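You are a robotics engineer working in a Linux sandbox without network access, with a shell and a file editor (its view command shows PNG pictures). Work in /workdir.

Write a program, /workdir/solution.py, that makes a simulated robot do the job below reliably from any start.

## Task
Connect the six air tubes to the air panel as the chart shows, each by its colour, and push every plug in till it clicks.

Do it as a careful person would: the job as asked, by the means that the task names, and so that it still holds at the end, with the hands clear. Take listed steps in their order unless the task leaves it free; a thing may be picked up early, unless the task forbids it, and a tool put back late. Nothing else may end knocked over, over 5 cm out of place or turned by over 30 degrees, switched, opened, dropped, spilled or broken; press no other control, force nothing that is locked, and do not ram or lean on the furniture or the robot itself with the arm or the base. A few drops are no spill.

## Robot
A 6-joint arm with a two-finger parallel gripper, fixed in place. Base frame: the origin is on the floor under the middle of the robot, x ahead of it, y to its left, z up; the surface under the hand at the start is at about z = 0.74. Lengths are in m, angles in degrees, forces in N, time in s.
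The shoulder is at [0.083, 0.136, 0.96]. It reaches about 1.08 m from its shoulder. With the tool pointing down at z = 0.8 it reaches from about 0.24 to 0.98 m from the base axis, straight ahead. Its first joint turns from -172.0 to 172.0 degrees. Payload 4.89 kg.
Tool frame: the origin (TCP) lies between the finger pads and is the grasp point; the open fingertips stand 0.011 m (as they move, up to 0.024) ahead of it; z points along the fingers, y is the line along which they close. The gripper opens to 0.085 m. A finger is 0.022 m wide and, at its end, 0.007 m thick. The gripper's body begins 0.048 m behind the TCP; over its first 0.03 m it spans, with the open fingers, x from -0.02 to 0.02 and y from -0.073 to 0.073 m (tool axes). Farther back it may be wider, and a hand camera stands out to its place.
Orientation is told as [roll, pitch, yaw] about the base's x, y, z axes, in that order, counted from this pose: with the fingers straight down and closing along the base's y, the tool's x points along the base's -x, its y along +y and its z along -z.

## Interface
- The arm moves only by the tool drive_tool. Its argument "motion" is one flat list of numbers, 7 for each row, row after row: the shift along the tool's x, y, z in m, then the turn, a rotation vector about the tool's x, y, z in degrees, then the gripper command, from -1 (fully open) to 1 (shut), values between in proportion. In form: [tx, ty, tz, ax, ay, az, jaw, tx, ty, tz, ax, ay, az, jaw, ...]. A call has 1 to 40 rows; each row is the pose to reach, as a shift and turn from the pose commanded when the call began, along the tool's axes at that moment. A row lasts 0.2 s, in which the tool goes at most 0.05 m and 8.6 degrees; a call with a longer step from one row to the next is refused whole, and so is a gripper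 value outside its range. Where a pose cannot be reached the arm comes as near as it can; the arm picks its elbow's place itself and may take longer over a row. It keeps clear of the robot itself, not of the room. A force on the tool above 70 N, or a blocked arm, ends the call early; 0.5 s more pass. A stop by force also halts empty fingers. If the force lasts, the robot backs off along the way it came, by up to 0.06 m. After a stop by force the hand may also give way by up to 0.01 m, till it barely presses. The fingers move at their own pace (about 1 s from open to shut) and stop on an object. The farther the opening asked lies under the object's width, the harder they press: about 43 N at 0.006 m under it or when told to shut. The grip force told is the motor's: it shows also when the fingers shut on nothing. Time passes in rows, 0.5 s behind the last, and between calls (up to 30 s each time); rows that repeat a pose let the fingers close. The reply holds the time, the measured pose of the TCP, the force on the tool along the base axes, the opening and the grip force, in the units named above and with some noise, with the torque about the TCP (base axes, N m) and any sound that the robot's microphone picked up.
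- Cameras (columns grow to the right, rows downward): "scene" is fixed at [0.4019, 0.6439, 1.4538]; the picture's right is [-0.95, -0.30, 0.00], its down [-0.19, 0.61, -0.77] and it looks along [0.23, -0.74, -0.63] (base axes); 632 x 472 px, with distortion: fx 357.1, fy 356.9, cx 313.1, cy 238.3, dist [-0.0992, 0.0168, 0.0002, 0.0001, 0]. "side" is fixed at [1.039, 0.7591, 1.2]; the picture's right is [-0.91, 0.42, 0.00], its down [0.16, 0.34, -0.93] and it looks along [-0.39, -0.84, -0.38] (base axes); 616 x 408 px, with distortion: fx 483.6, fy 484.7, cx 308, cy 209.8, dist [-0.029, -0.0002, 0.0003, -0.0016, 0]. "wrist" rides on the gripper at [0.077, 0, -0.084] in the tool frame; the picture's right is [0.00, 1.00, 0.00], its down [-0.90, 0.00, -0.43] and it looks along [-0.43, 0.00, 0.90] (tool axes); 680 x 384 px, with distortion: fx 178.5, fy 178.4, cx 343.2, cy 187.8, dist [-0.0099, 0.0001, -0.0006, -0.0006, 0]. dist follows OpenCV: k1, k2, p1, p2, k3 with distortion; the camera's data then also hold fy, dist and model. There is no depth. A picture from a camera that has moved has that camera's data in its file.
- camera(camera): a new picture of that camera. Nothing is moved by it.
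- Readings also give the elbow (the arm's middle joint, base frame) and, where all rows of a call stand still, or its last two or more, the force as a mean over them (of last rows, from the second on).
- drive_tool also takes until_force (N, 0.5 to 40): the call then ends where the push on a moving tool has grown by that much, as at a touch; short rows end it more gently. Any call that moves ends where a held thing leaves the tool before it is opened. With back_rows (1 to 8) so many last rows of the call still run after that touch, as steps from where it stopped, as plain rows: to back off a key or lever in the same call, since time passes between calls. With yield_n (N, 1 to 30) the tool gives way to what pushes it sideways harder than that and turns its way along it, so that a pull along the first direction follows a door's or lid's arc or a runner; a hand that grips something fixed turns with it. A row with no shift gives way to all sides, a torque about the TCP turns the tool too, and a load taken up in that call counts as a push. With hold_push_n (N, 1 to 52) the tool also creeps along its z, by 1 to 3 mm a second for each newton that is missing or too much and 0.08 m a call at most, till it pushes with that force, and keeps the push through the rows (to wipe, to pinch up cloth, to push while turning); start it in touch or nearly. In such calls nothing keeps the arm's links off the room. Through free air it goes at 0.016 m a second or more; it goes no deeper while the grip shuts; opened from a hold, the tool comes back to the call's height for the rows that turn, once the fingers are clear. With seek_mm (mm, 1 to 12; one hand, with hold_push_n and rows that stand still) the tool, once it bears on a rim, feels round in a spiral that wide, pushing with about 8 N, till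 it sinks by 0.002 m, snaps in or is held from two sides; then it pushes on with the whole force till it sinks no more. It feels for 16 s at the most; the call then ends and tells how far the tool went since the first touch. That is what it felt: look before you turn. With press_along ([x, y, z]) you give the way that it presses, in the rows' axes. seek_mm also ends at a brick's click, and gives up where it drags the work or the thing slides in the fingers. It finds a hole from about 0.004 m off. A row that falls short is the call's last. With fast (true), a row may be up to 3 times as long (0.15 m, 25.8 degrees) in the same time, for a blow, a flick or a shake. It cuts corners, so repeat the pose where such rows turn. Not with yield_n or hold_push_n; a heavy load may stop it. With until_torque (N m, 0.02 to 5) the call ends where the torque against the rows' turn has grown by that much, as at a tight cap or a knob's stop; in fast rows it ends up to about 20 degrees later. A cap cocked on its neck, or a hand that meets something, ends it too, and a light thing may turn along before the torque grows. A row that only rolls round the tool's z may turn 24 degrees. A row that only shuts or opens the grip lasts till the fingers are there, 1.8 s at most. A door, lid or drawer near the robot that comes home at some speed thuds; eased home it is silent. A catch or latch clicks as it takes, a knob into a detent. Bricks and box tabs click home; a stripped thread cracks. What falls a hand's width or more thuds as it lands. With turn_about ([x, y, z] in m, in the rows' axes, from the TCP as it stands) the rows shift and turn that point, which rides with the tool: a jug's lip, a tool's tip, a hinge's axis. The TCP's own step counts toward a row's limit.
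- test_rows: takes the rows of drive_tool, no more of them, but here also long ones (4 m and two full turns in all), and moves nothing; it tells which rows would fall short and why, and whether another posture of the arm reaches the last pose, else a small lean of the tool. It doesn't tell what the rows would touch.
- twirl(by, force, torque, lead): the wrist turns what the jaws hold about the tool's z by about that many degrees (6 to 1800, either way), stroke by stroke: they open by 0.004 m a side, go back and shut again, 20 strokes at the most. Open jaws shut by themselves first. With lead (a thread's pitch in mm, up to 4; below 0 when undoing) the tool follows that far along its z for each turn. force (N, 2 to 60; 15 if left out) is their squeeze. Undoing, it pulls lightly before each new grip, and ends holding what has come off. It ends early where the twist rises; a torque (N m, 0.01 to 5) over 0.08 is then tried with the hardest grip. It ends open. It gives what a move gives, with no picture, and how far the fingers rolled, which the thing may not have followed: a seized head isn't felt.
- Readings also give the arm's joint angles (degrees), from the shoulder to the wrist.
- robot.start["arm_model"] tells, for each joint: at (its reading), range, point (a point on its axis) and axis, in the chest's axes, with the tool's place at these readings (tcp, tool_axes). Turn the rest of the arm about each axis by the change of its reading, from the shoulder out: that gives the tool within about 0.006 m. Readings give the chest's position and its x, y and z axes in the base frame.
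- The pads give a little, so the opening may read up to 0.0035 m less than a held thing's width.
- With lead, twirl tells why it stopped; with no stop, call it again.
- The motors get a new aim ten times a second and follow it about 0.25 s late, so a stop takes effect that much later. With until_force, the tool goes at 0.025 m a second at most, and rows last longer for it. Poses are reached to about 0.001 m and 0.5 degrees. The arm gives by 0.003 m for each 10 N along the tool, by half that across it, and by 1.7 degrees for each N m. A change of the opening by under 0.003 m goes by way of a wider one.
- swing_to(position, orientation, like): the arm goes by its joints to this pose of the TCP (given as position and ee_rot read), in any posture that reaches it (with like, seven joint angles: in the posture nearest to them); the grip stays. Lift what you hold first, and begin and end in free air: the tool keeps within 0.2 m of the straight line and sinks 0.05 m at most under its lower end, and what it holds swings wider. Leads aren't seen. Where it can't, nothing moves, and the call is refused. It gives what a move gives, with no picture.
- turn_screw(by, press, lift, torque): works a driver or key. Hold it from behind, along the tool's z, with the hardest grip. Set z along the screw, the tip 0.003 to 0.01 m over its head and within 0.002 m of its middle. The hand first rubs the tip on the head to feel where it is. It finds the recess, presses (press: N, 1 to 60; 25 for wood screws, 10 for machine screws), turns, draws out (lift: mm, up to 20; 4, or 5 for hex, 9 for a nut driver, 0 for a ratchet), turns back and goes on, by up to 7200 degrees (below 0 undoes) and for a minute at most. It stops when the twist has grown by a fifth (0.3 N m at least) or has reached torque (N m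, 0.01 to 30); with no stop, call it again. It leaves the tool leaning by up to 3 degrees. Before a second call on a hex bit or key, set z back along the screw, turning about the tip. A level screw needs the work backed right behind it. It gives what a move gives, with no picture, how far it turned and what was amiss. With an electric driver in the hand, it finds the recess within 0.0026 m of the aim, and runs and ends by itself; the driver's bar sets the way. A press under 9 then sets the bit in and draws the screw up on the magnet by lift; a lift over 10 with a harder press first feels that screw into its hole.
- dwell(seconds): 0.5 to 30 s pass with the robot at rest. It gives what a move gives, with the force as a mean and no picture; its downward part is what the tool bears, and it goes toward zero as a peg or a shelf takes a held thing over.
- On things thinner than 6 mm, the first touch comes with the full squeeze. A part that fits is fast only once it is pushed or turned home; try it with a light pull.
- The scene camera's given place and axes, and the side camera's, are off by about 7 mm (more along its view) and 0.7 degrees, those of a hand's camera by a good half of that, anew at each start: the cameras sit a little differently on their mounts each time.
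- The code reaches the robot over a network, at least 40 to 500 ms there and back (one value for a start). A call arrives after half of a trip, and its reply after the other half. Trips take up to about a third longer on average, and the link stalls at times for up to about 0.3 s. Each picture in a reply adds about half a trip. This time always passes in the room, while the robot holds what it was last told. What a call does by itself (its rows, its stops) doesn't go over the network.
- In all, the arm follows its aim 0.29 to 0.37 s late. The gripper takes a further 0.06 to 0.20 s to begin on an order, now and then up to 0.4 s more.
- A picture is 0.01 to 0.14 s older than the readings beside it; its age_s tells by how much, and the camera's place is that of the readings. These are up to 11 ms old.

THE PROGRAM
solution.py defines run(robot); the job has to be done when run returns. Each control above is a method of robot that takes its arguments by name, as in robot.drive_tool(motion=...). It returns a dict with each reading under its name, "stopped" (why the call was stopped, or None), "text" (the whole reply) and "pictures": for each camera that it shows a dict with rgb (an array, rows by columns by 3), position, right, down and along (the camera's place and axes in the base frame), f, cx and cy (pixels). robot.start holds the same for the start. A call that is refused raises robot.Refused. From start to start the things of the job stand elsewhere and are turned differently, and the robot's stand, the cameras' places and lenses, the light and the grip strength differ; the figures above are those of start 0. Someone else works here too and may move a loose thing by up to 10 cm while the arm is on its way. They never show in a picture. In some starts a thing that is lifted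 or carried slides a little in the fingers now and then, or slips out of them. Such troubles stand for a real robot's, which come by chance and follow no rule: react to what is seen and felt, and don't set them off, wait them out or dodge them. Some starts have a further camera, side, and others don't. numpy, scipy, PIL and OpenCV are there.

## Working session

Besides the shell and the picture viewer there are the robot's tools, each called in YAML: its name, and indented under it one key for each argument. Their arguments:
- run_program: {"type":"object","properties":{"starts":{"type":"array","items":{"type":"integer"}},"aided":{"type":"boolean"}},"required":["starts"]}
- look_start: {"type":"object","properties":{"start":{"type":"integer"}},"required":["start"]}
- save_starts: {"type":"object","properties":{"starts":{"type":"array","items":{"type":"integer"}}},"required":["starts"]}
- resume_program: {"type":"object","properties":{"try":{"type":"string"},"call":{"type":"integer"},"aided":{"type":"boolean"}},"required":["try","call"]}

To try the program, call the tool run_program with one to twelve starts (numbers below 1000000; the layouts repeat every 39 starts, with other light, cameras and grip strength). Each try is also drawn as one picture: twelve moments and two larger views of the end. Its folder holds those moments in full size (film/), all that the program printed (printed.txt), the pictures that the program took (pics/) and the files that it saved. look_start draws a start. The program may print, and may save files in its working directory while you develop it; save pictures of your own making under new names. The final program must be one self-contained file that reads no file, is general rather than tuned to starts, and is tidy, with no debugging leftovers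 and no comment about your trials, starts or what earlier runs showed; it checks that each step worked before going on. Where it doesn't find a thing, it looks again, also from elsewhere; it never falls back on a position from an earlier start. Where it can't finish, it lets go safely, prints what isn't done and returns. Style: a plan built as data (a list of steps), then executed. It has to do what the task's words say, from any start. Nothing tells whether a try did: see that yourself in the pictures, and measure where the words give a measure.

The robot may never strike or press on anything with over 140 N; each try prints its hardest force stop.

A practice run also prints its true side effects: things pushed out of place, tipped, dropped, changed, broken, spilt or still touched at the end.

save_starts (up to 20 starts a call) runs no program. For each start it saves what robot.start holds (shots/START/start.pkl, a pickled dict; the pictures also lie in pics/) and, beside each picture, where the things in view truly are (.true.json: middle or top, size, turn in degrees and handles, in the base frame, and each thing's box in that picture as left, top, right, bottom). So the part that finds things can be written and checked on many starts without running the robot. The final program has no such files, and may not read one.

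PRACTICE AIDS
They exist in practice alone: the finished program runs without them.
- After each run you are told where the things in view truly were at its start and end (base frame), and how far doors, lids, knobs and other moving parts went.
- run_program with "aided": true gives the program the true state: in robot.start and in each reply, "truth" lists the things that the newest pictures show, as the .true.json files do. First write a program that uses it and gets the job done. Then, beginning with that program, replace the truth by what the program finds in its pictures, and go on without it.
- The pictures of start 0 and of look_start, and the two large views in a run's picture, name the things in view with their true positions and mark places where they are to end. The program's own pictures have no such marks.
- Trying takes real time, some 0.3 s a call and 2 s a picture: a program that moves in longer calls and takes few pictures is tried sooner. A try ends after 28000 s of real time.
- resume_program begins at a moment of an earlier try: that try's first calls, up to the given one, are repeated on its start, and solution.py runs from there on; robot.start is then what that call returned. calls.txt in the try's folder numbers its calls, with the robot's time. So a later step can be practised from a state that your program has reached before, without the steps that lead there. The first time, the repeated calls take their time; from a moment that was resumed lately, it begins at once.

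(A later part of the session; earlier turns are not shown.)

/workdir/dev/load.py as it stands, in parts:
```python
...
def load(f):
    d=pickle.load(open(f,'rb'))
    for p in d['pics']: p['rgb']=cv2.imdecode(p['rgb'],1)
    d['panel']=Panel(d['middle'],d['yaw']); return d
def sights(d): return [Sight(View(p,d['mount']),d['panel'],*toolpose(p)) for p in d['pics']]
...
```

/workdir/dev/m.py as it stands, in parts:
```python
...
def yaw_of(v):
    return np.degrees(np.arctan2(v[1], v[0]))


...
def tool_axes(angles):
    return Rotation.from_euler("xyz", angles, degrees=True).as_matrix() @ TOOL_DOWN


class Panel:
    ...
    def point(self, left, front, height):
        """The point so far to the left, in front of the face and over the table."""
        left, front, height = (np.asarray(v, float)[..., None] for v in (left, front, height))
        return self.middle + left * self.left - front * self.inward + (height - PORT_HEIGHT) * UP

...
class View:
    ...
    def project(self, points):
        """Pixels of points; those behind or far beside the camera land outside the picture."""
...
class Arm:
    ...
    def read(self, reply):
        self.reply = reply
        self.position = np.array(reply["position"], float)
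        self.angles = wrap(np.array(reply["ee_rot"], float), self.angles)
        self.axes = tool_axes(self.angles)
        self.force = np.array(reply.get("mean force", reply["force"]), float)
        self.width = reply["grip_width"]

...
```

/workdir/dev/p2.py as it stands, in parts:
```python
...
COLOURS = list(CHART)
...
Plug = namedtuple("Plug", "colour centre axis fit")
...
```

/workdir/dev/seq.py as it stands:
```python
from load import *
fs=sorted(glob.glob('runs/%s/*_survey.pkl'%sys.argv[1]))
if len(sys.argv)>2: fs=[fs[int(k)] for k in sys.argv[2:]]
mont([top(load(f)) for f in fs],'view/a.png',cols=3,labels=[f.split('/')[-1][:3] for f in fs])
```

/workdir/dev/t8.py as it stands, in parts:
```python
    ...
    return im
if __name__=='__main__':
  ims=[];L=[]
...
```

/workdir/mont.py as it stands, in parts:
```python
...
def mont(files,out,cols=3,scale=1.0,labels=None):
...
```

View /workdir/view/a.png

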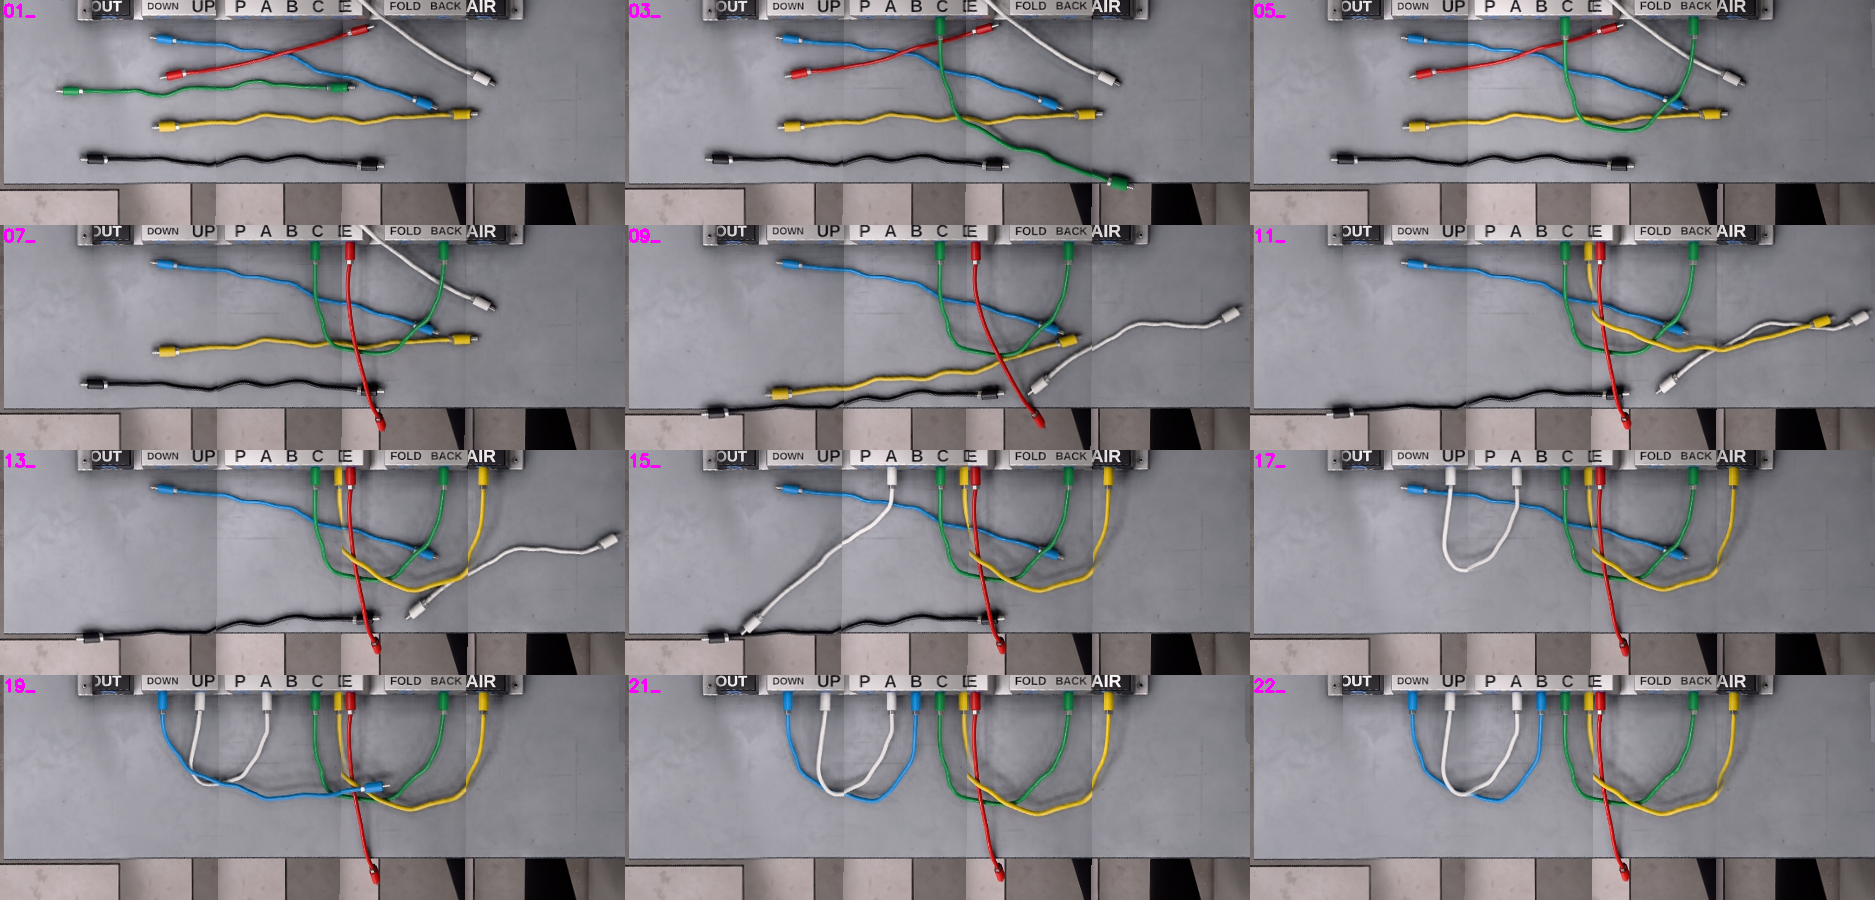

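View /workdir/view/a.png

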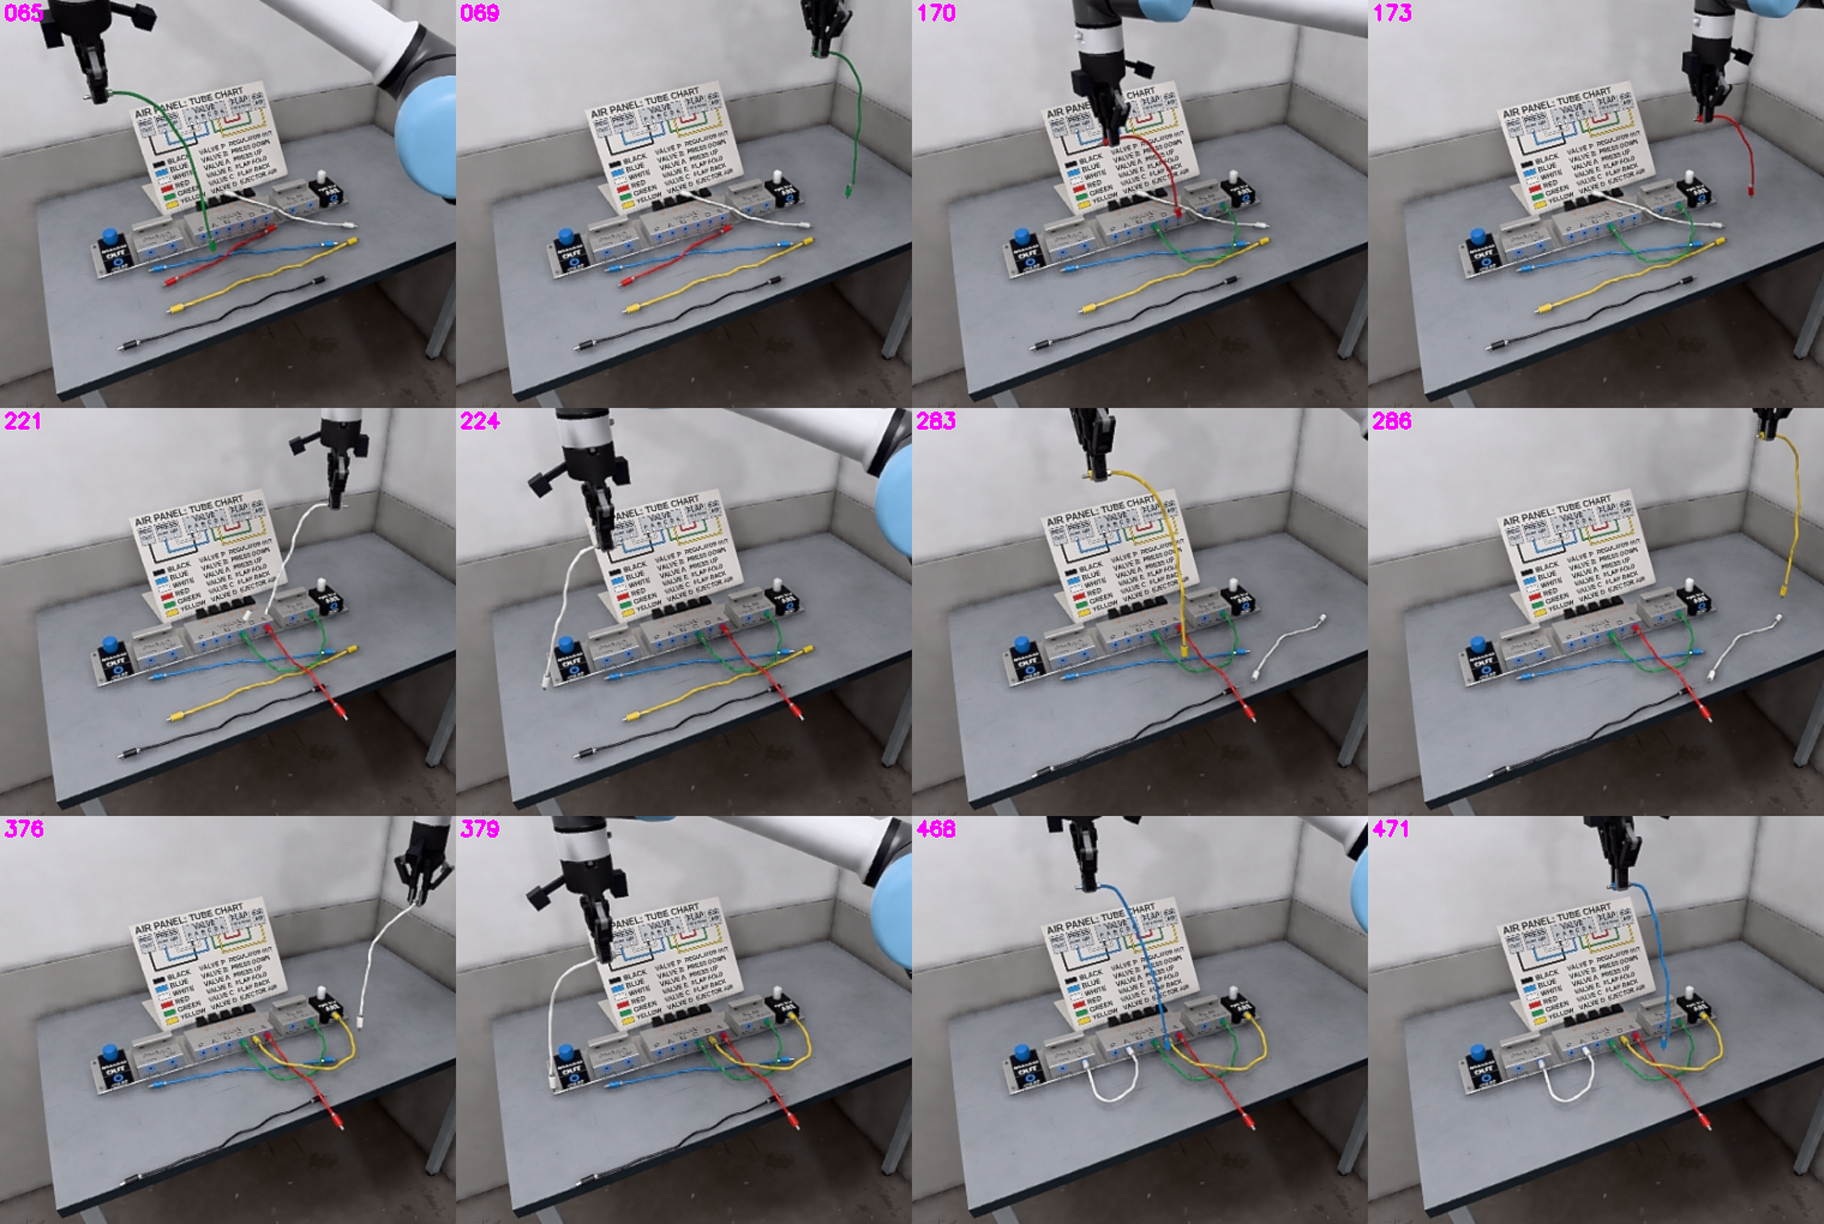

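```bash
cd /workdir
grep -v "width 0.01[34]\|eased\|risen True\|laid True\|carried True" runs/012_start3/log.txt | cut -c1-130 | sed 's/stopped in row 3: it.*//' | tail -62; grep -v "drive_tool$\|camera$" runs/012_start3/calls.txt | head; python3 dev/seq.py 012_start3 0 1 2 3 4 5 6 7 8 9 10 11 12 13 14
```

```text
   down short by [-0.4  0.3  0.8] [-0.3  0.1 -0.2] open 0.0215 False
   seek 6.3 s [ 0.4 10.5  2. ] [0.2 6.1 1. ] snap 
4 Step(colour='red', port='FLAP FOLD') cost 20.5 grasp 0.0 fit 0.83 [-112.7   97.9    6. ] call 216
   near fit 0.87 [-112.6   97.4    7.1] yaw -89 pitch -1.8
   grasp 0.0 [0. 0.] 0.022 [-5.   0.  17.5]
   down short by [0.  0.5 1.2] [ 0.1  0.1 -0.2] open 0.0222 False
   seek 5.2 s [ 0.6 12.1  0.5] [0.7 5.2 0.9] snap 
5 Step(colour='red', port='VALVE E') cost 12.1 grasp 1.0 fit 0.85 [ 26.5 214.9   6.3] call 263
   near fit 0.84 [ 26.4 214.7   6.7] yaw 108 pitch -2.1
   grasp 1.6 [10.  0.] 0.0185 [-1.   0.  20.2]
   down short by [0.6 0.1 0.6] [-0.5  0.3  6.1] open 0.0184 False
   seek 5.4 s [ 0.6 11.2  1. ] [0.5 4.8 0.8] snap 
6 Step(colour='white', port='VALVE A') cost 20.8 grasp 0.0 fit 0.68 [-291.9   77.4    7.7] call 304
   near fit 0.74 [-291.6   77.     6.5] yaw -97 pitch -0.4
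   grasp 0.4 [0. 0.] 0.022 [-5.   0.  17.5]
   down short by [-0.7 -1.2 -0.1] [0.1 0.6 0.9] open 0.0218 False
   seek 5.3 s [ 0.9 12.4  1.3] [-0.5  5.1  1. ] snap 
7 Step(colour='white', port='PRESS UP') cost 14.1 grasp 2.1 fit 0.64 [219.3 294.3  -2.1] call 351
   near fit 0.72 [219.3 294.9  -2.9] yaw 135 pitch 13.3
   grasp 2.2 [ 0.  13.3] 0.022 [-5.   0.  28.6]
   down short by [0.2 1.4 0.6] [ 0.   0.4 -0.1] open 0.0221 False
   width 0.0
   trouble no plug between the fingers
8 Step(colour='yellow', port='EJECTOR AIR') cost 21.1 grasp 0.1 fit 0.85 [-274.2  187.5    6.4] call 386
   near fit 0.87 [-274.   187.     7.1] yaw -79 pitch 0.1
   grasp 0.0 [0. 0.] 0.022 [-5.   0.  17.5]
   down short by [ 0.9 -0.6  0.3] [ 0.  -0.  -0.3] open 0.022 False
   seek 5.6 s [ 0.6 11.9  0.9] [0.9 4.7 0.6] snap 
9 Step(colour='yellow', port='VALVE D') cost 10.9 grasp 0.0 fit 0.75 [ 82.6 167.6   7.2] call 434
   near fit 0.80 [ 82.5 167.7   7.4] yaw 87 pitch 7.0
   grasp 0.8 [0. 0.] 0.0185 [-1.   0.  17.5]
   down short by [ 0.6 -0.2  1. ] [-0.1  0.1 -0.1] open 0.0184 False
   seek 6.8 s [ 0.6 18.3  3.4] [-0.   7.2  1.1]  
   seek 9.5 s [ 0.1 18.1  3.5] [0.8 8.1 0.4]  
   seek 15.7 s [ 0.8 17.6  2.5] [-0.2  7.6  0.5]  
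10 Step(colour='yellow', port='VALVE D') cost 20.5 grasp 9.8 fit 0.73 [-32.5 123.9   6.7] call 485
   near fit 0.76 [-32.6 124.    7.8] yaw 42 pitch 0.6
   grasp 18.6 [ 12. -22.] 0.022 [-5.   0.  26.4]
   down short by [-0.5  0.6  0.9] [-0.5 -0.2  2.5] open 0.0223 False
   width 0.0129
   trouble the plug slipped out
11 Step(colour='yellow', port='VALVE D') cost 22.2 grasp 12.9 fit 0.75 [-28.4  37.6  11.2] call 524
   near fit 0.84 [-27.7  36.4  12.1] yaw 23 pitch -4.1
   grasp 10.3 [ 12.  -26.1] 0.0185 [-9.   0.  23.4]
   down short by [-0.5  1.2  1.7] [-1.5  2.4  4.1] open 0.0184 False
   seek 8.2 s [0.3 1.1 0.1] [-0.1  6.1  1.1]  
   seek 20.5 s [-7.3  0.9  1. ] [-0.3  6.7  0.4]  None roll 0.0
   seek 11.5 s [ 1.2  1.3 -2.9] [-0.2  4.   5.3]  
12 Step(colour='yellow', port='VALVE D') cost 22.8 grasp 25.0 fit 0.71 [-20.6 115.4   6.4] call 575
   near fit 0.75 [-20.9 115.4   6.7] yaw 45 pitch 0.6
   grasp 36.7 [ 12. -22.] 0.0185 [-9.   0.  27.5]
   down short by [1.  1.1 1.6] [-1.6  0.8  4.1] open 0.0187 False
   width 0.0063
   trouble no plug between the fingers
13 Step(colour='yellow', port='VALVE D') cost 22.6 grasp 21.9 fit 0.73 [-5.1 97.5  6.4] call 610
   near fit 0.73 [-5.1 97.6  6.8] yaw 46 pitch -0.3
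   grasp 20.5 [-18.   0.] 0.0185 [-1.   0.  22.2]
   down short by [-0.3 -0.8  1.8] [ 0.3 -0.3  4.5] open 0.0185 False
   seek 12.4 s [ 0.6 18.1 -3.1] [-0.   7.6  0.2]  
   seek 18.3 s [ 3.8 24.9  7.3] [ 0.3  7.7 -0.2]  None roll 0.0
   seek 7.6 s [-0.2 17.1 -2.5] [0.3 8.5 1.2]  
left [('blue', 'PRESS DOWN'), ('blue', 'VALVE B'), ('white', 'PRESS UP'), ('yellow', 'VALVE D')]
```

View /workdir/view/a.png

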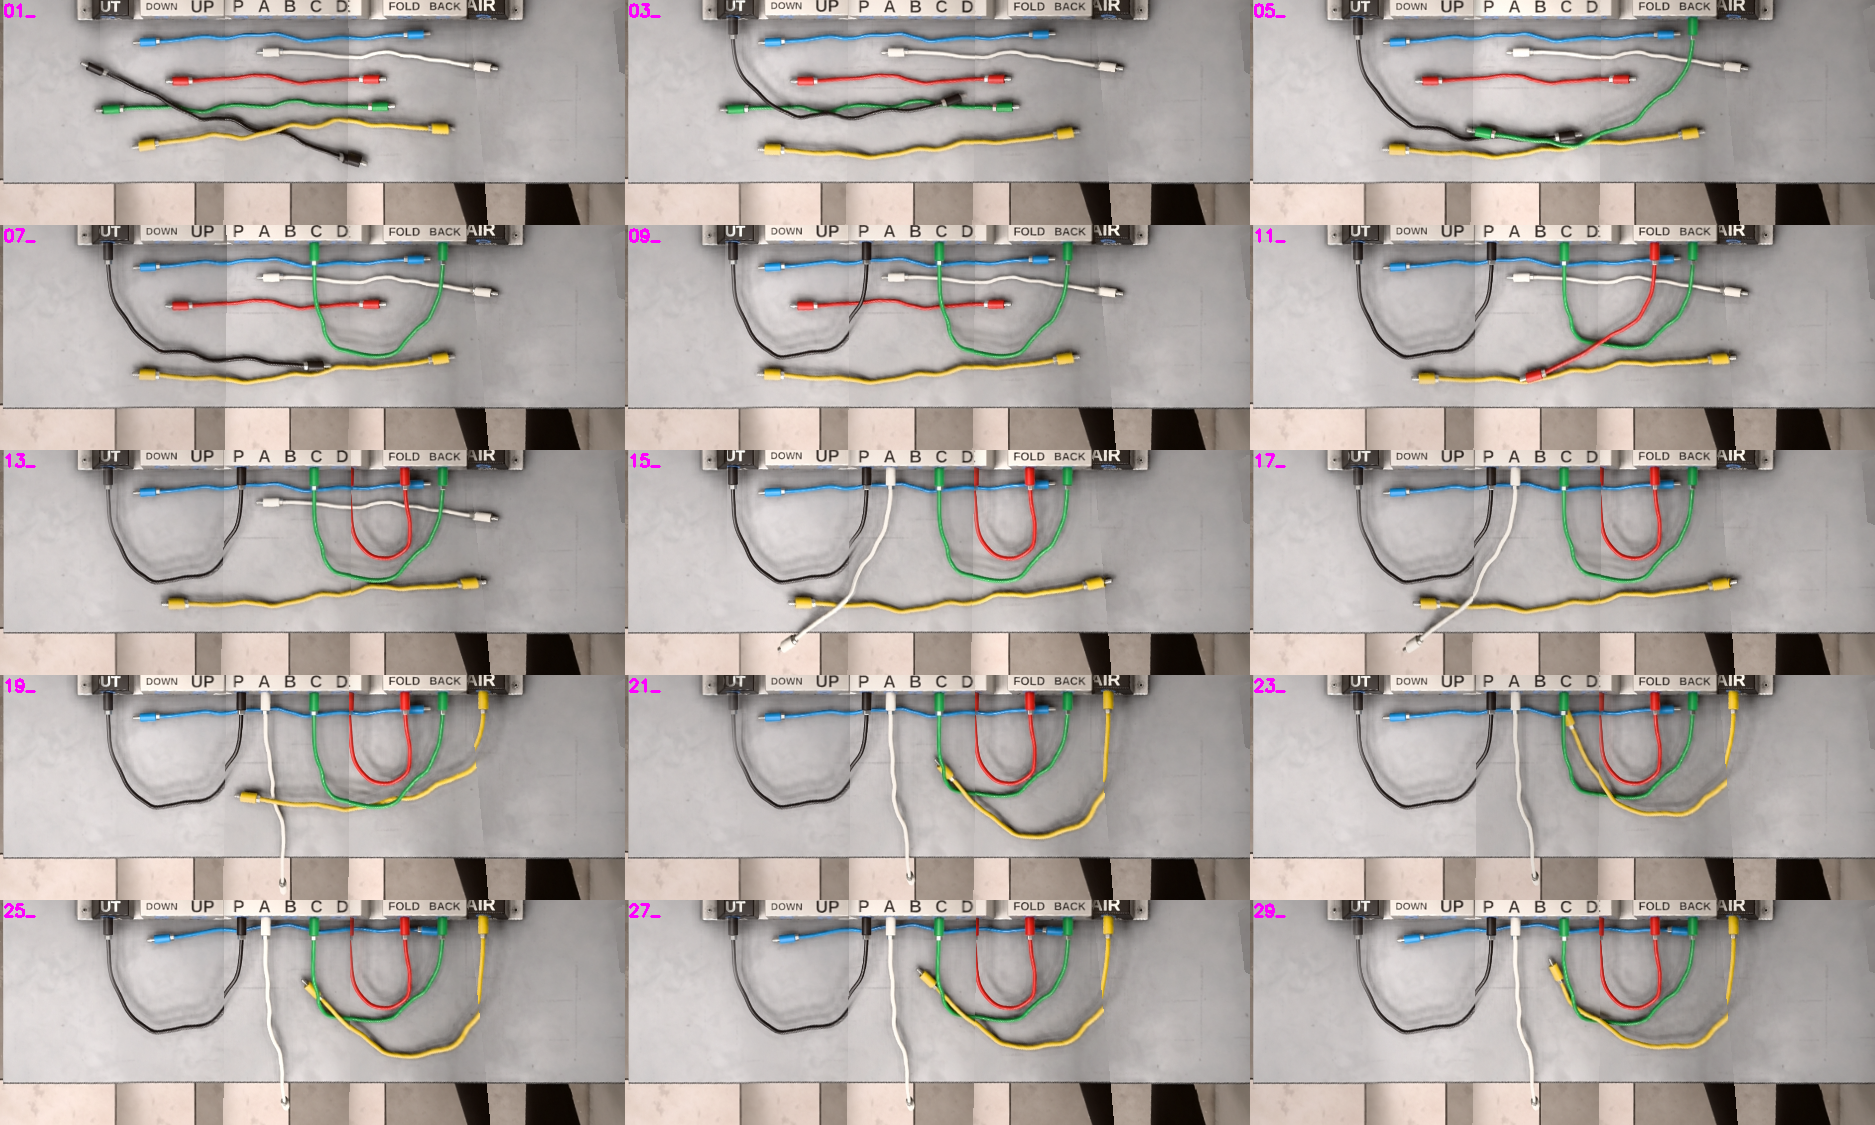

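```bash
cd /workdir; cat > dev/near.py <<'E'
from load import *
import re
PAL=np.array([[255,0,255],[255,100,0],[255,255,255],[0,0,255],[0,200,0],[0,255,255]],np.float32)
def nears(run):
    L=open('runs/%s/log.txt'%run).read()
    st=re.findall(r"Step\(colour='(\w+)'.*?\n   near fit (\S+) \[(.*?)\] yaw (\S+) pitch (\S+)",L)
    for f,(c,fit,pos,yaw,pitch) in zip(sorted(glob.glob('runs/%s/*_near.pkl'%run)),st):
        yield f,c,float(fit),np.array(pos.split(),float)/1000,float(yaw),float(pitch)
def mkplug(P,c,pos,yaw,pitch):
    return Plug(c,P.point(*pos),-tool_axes((0,pitch,P.yaw+yaw))[:,0],0)
def crops(S,plug,maps=True):
    out=[]
    for s in S:
        u,v=s.view.project(plug.centre); M=np.array([[2.5,0,75-2.5*u],[0,2.5,100-2.5*v]])
        im=cv2.warpAffine(s.view.rgb[...,::-1],M,(150,200),flags=cv2.INTER_CUBIC).copy()
        for k in (-0.019,-0.013,0.013,0.025):
            p=M@np.r_[s.view.project(plug.centre+k*plug.axis),1]; cv2.circle(im,(int(p[0]),int(p[1])),2,(255,255,0),-1)
        out.append(im)
        if maps and len(out)==1:
            mp=s.maps.astype(np.float32)/(255 if s.maps.dtype==np.uint8 else 1)
            out.append(cv2.warpAffine(np.uint8(np.clip(mp@PAL,0,255)),M,(150,200)))
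    return out
def cloudpic(clouds,plug):
    A=tool_axes((0,0,yaw_of(plug.axis))); a=np.zeros((200,150,3),np.uint8); b=a.copy()
    for k,c in enumerate(COLOURS):
        q=(clouds[c]-plug.centre)@A*1000
        for x,y,z in q:
            cv2.circle(a,(int(75+2*y),int(100-2*x)),1,PAL[k].tolist(),-1)
            if abs(x-5)<12: cv2.circle(b,(int(75+2*y),int(130+2*z)),1,PAL[k].tolist(),-1)
    return [a,b]
if __name__=='__main__':
    rows=[]
    for run in sys.argv[2:]:
        for f,c,fit,pos,yaw,pitch in nears(run):
            if c not in sys.argv[1]: continue
            d=load(f); S=sights(d); pl=mkplug(d['panel'],c,pos,yaw,pitch)
            r=np.hstack(crops(S[:3],pl)+cloudpic(d['clouds'],pl)); cv2.putText(r,'%s %s %.2f %.0f'%(run[-2:],f.split('/')[-1][:2],fit,pitch),(2,14),0,0.5,(0,0,255),1); rows.append(r)
    mont(rows[:14],'view/a.png',cols=2)
E
python3 dev/near.py white,black 012_start1 012_start3 012_start10 012_start0
```

```text
(no output)
```

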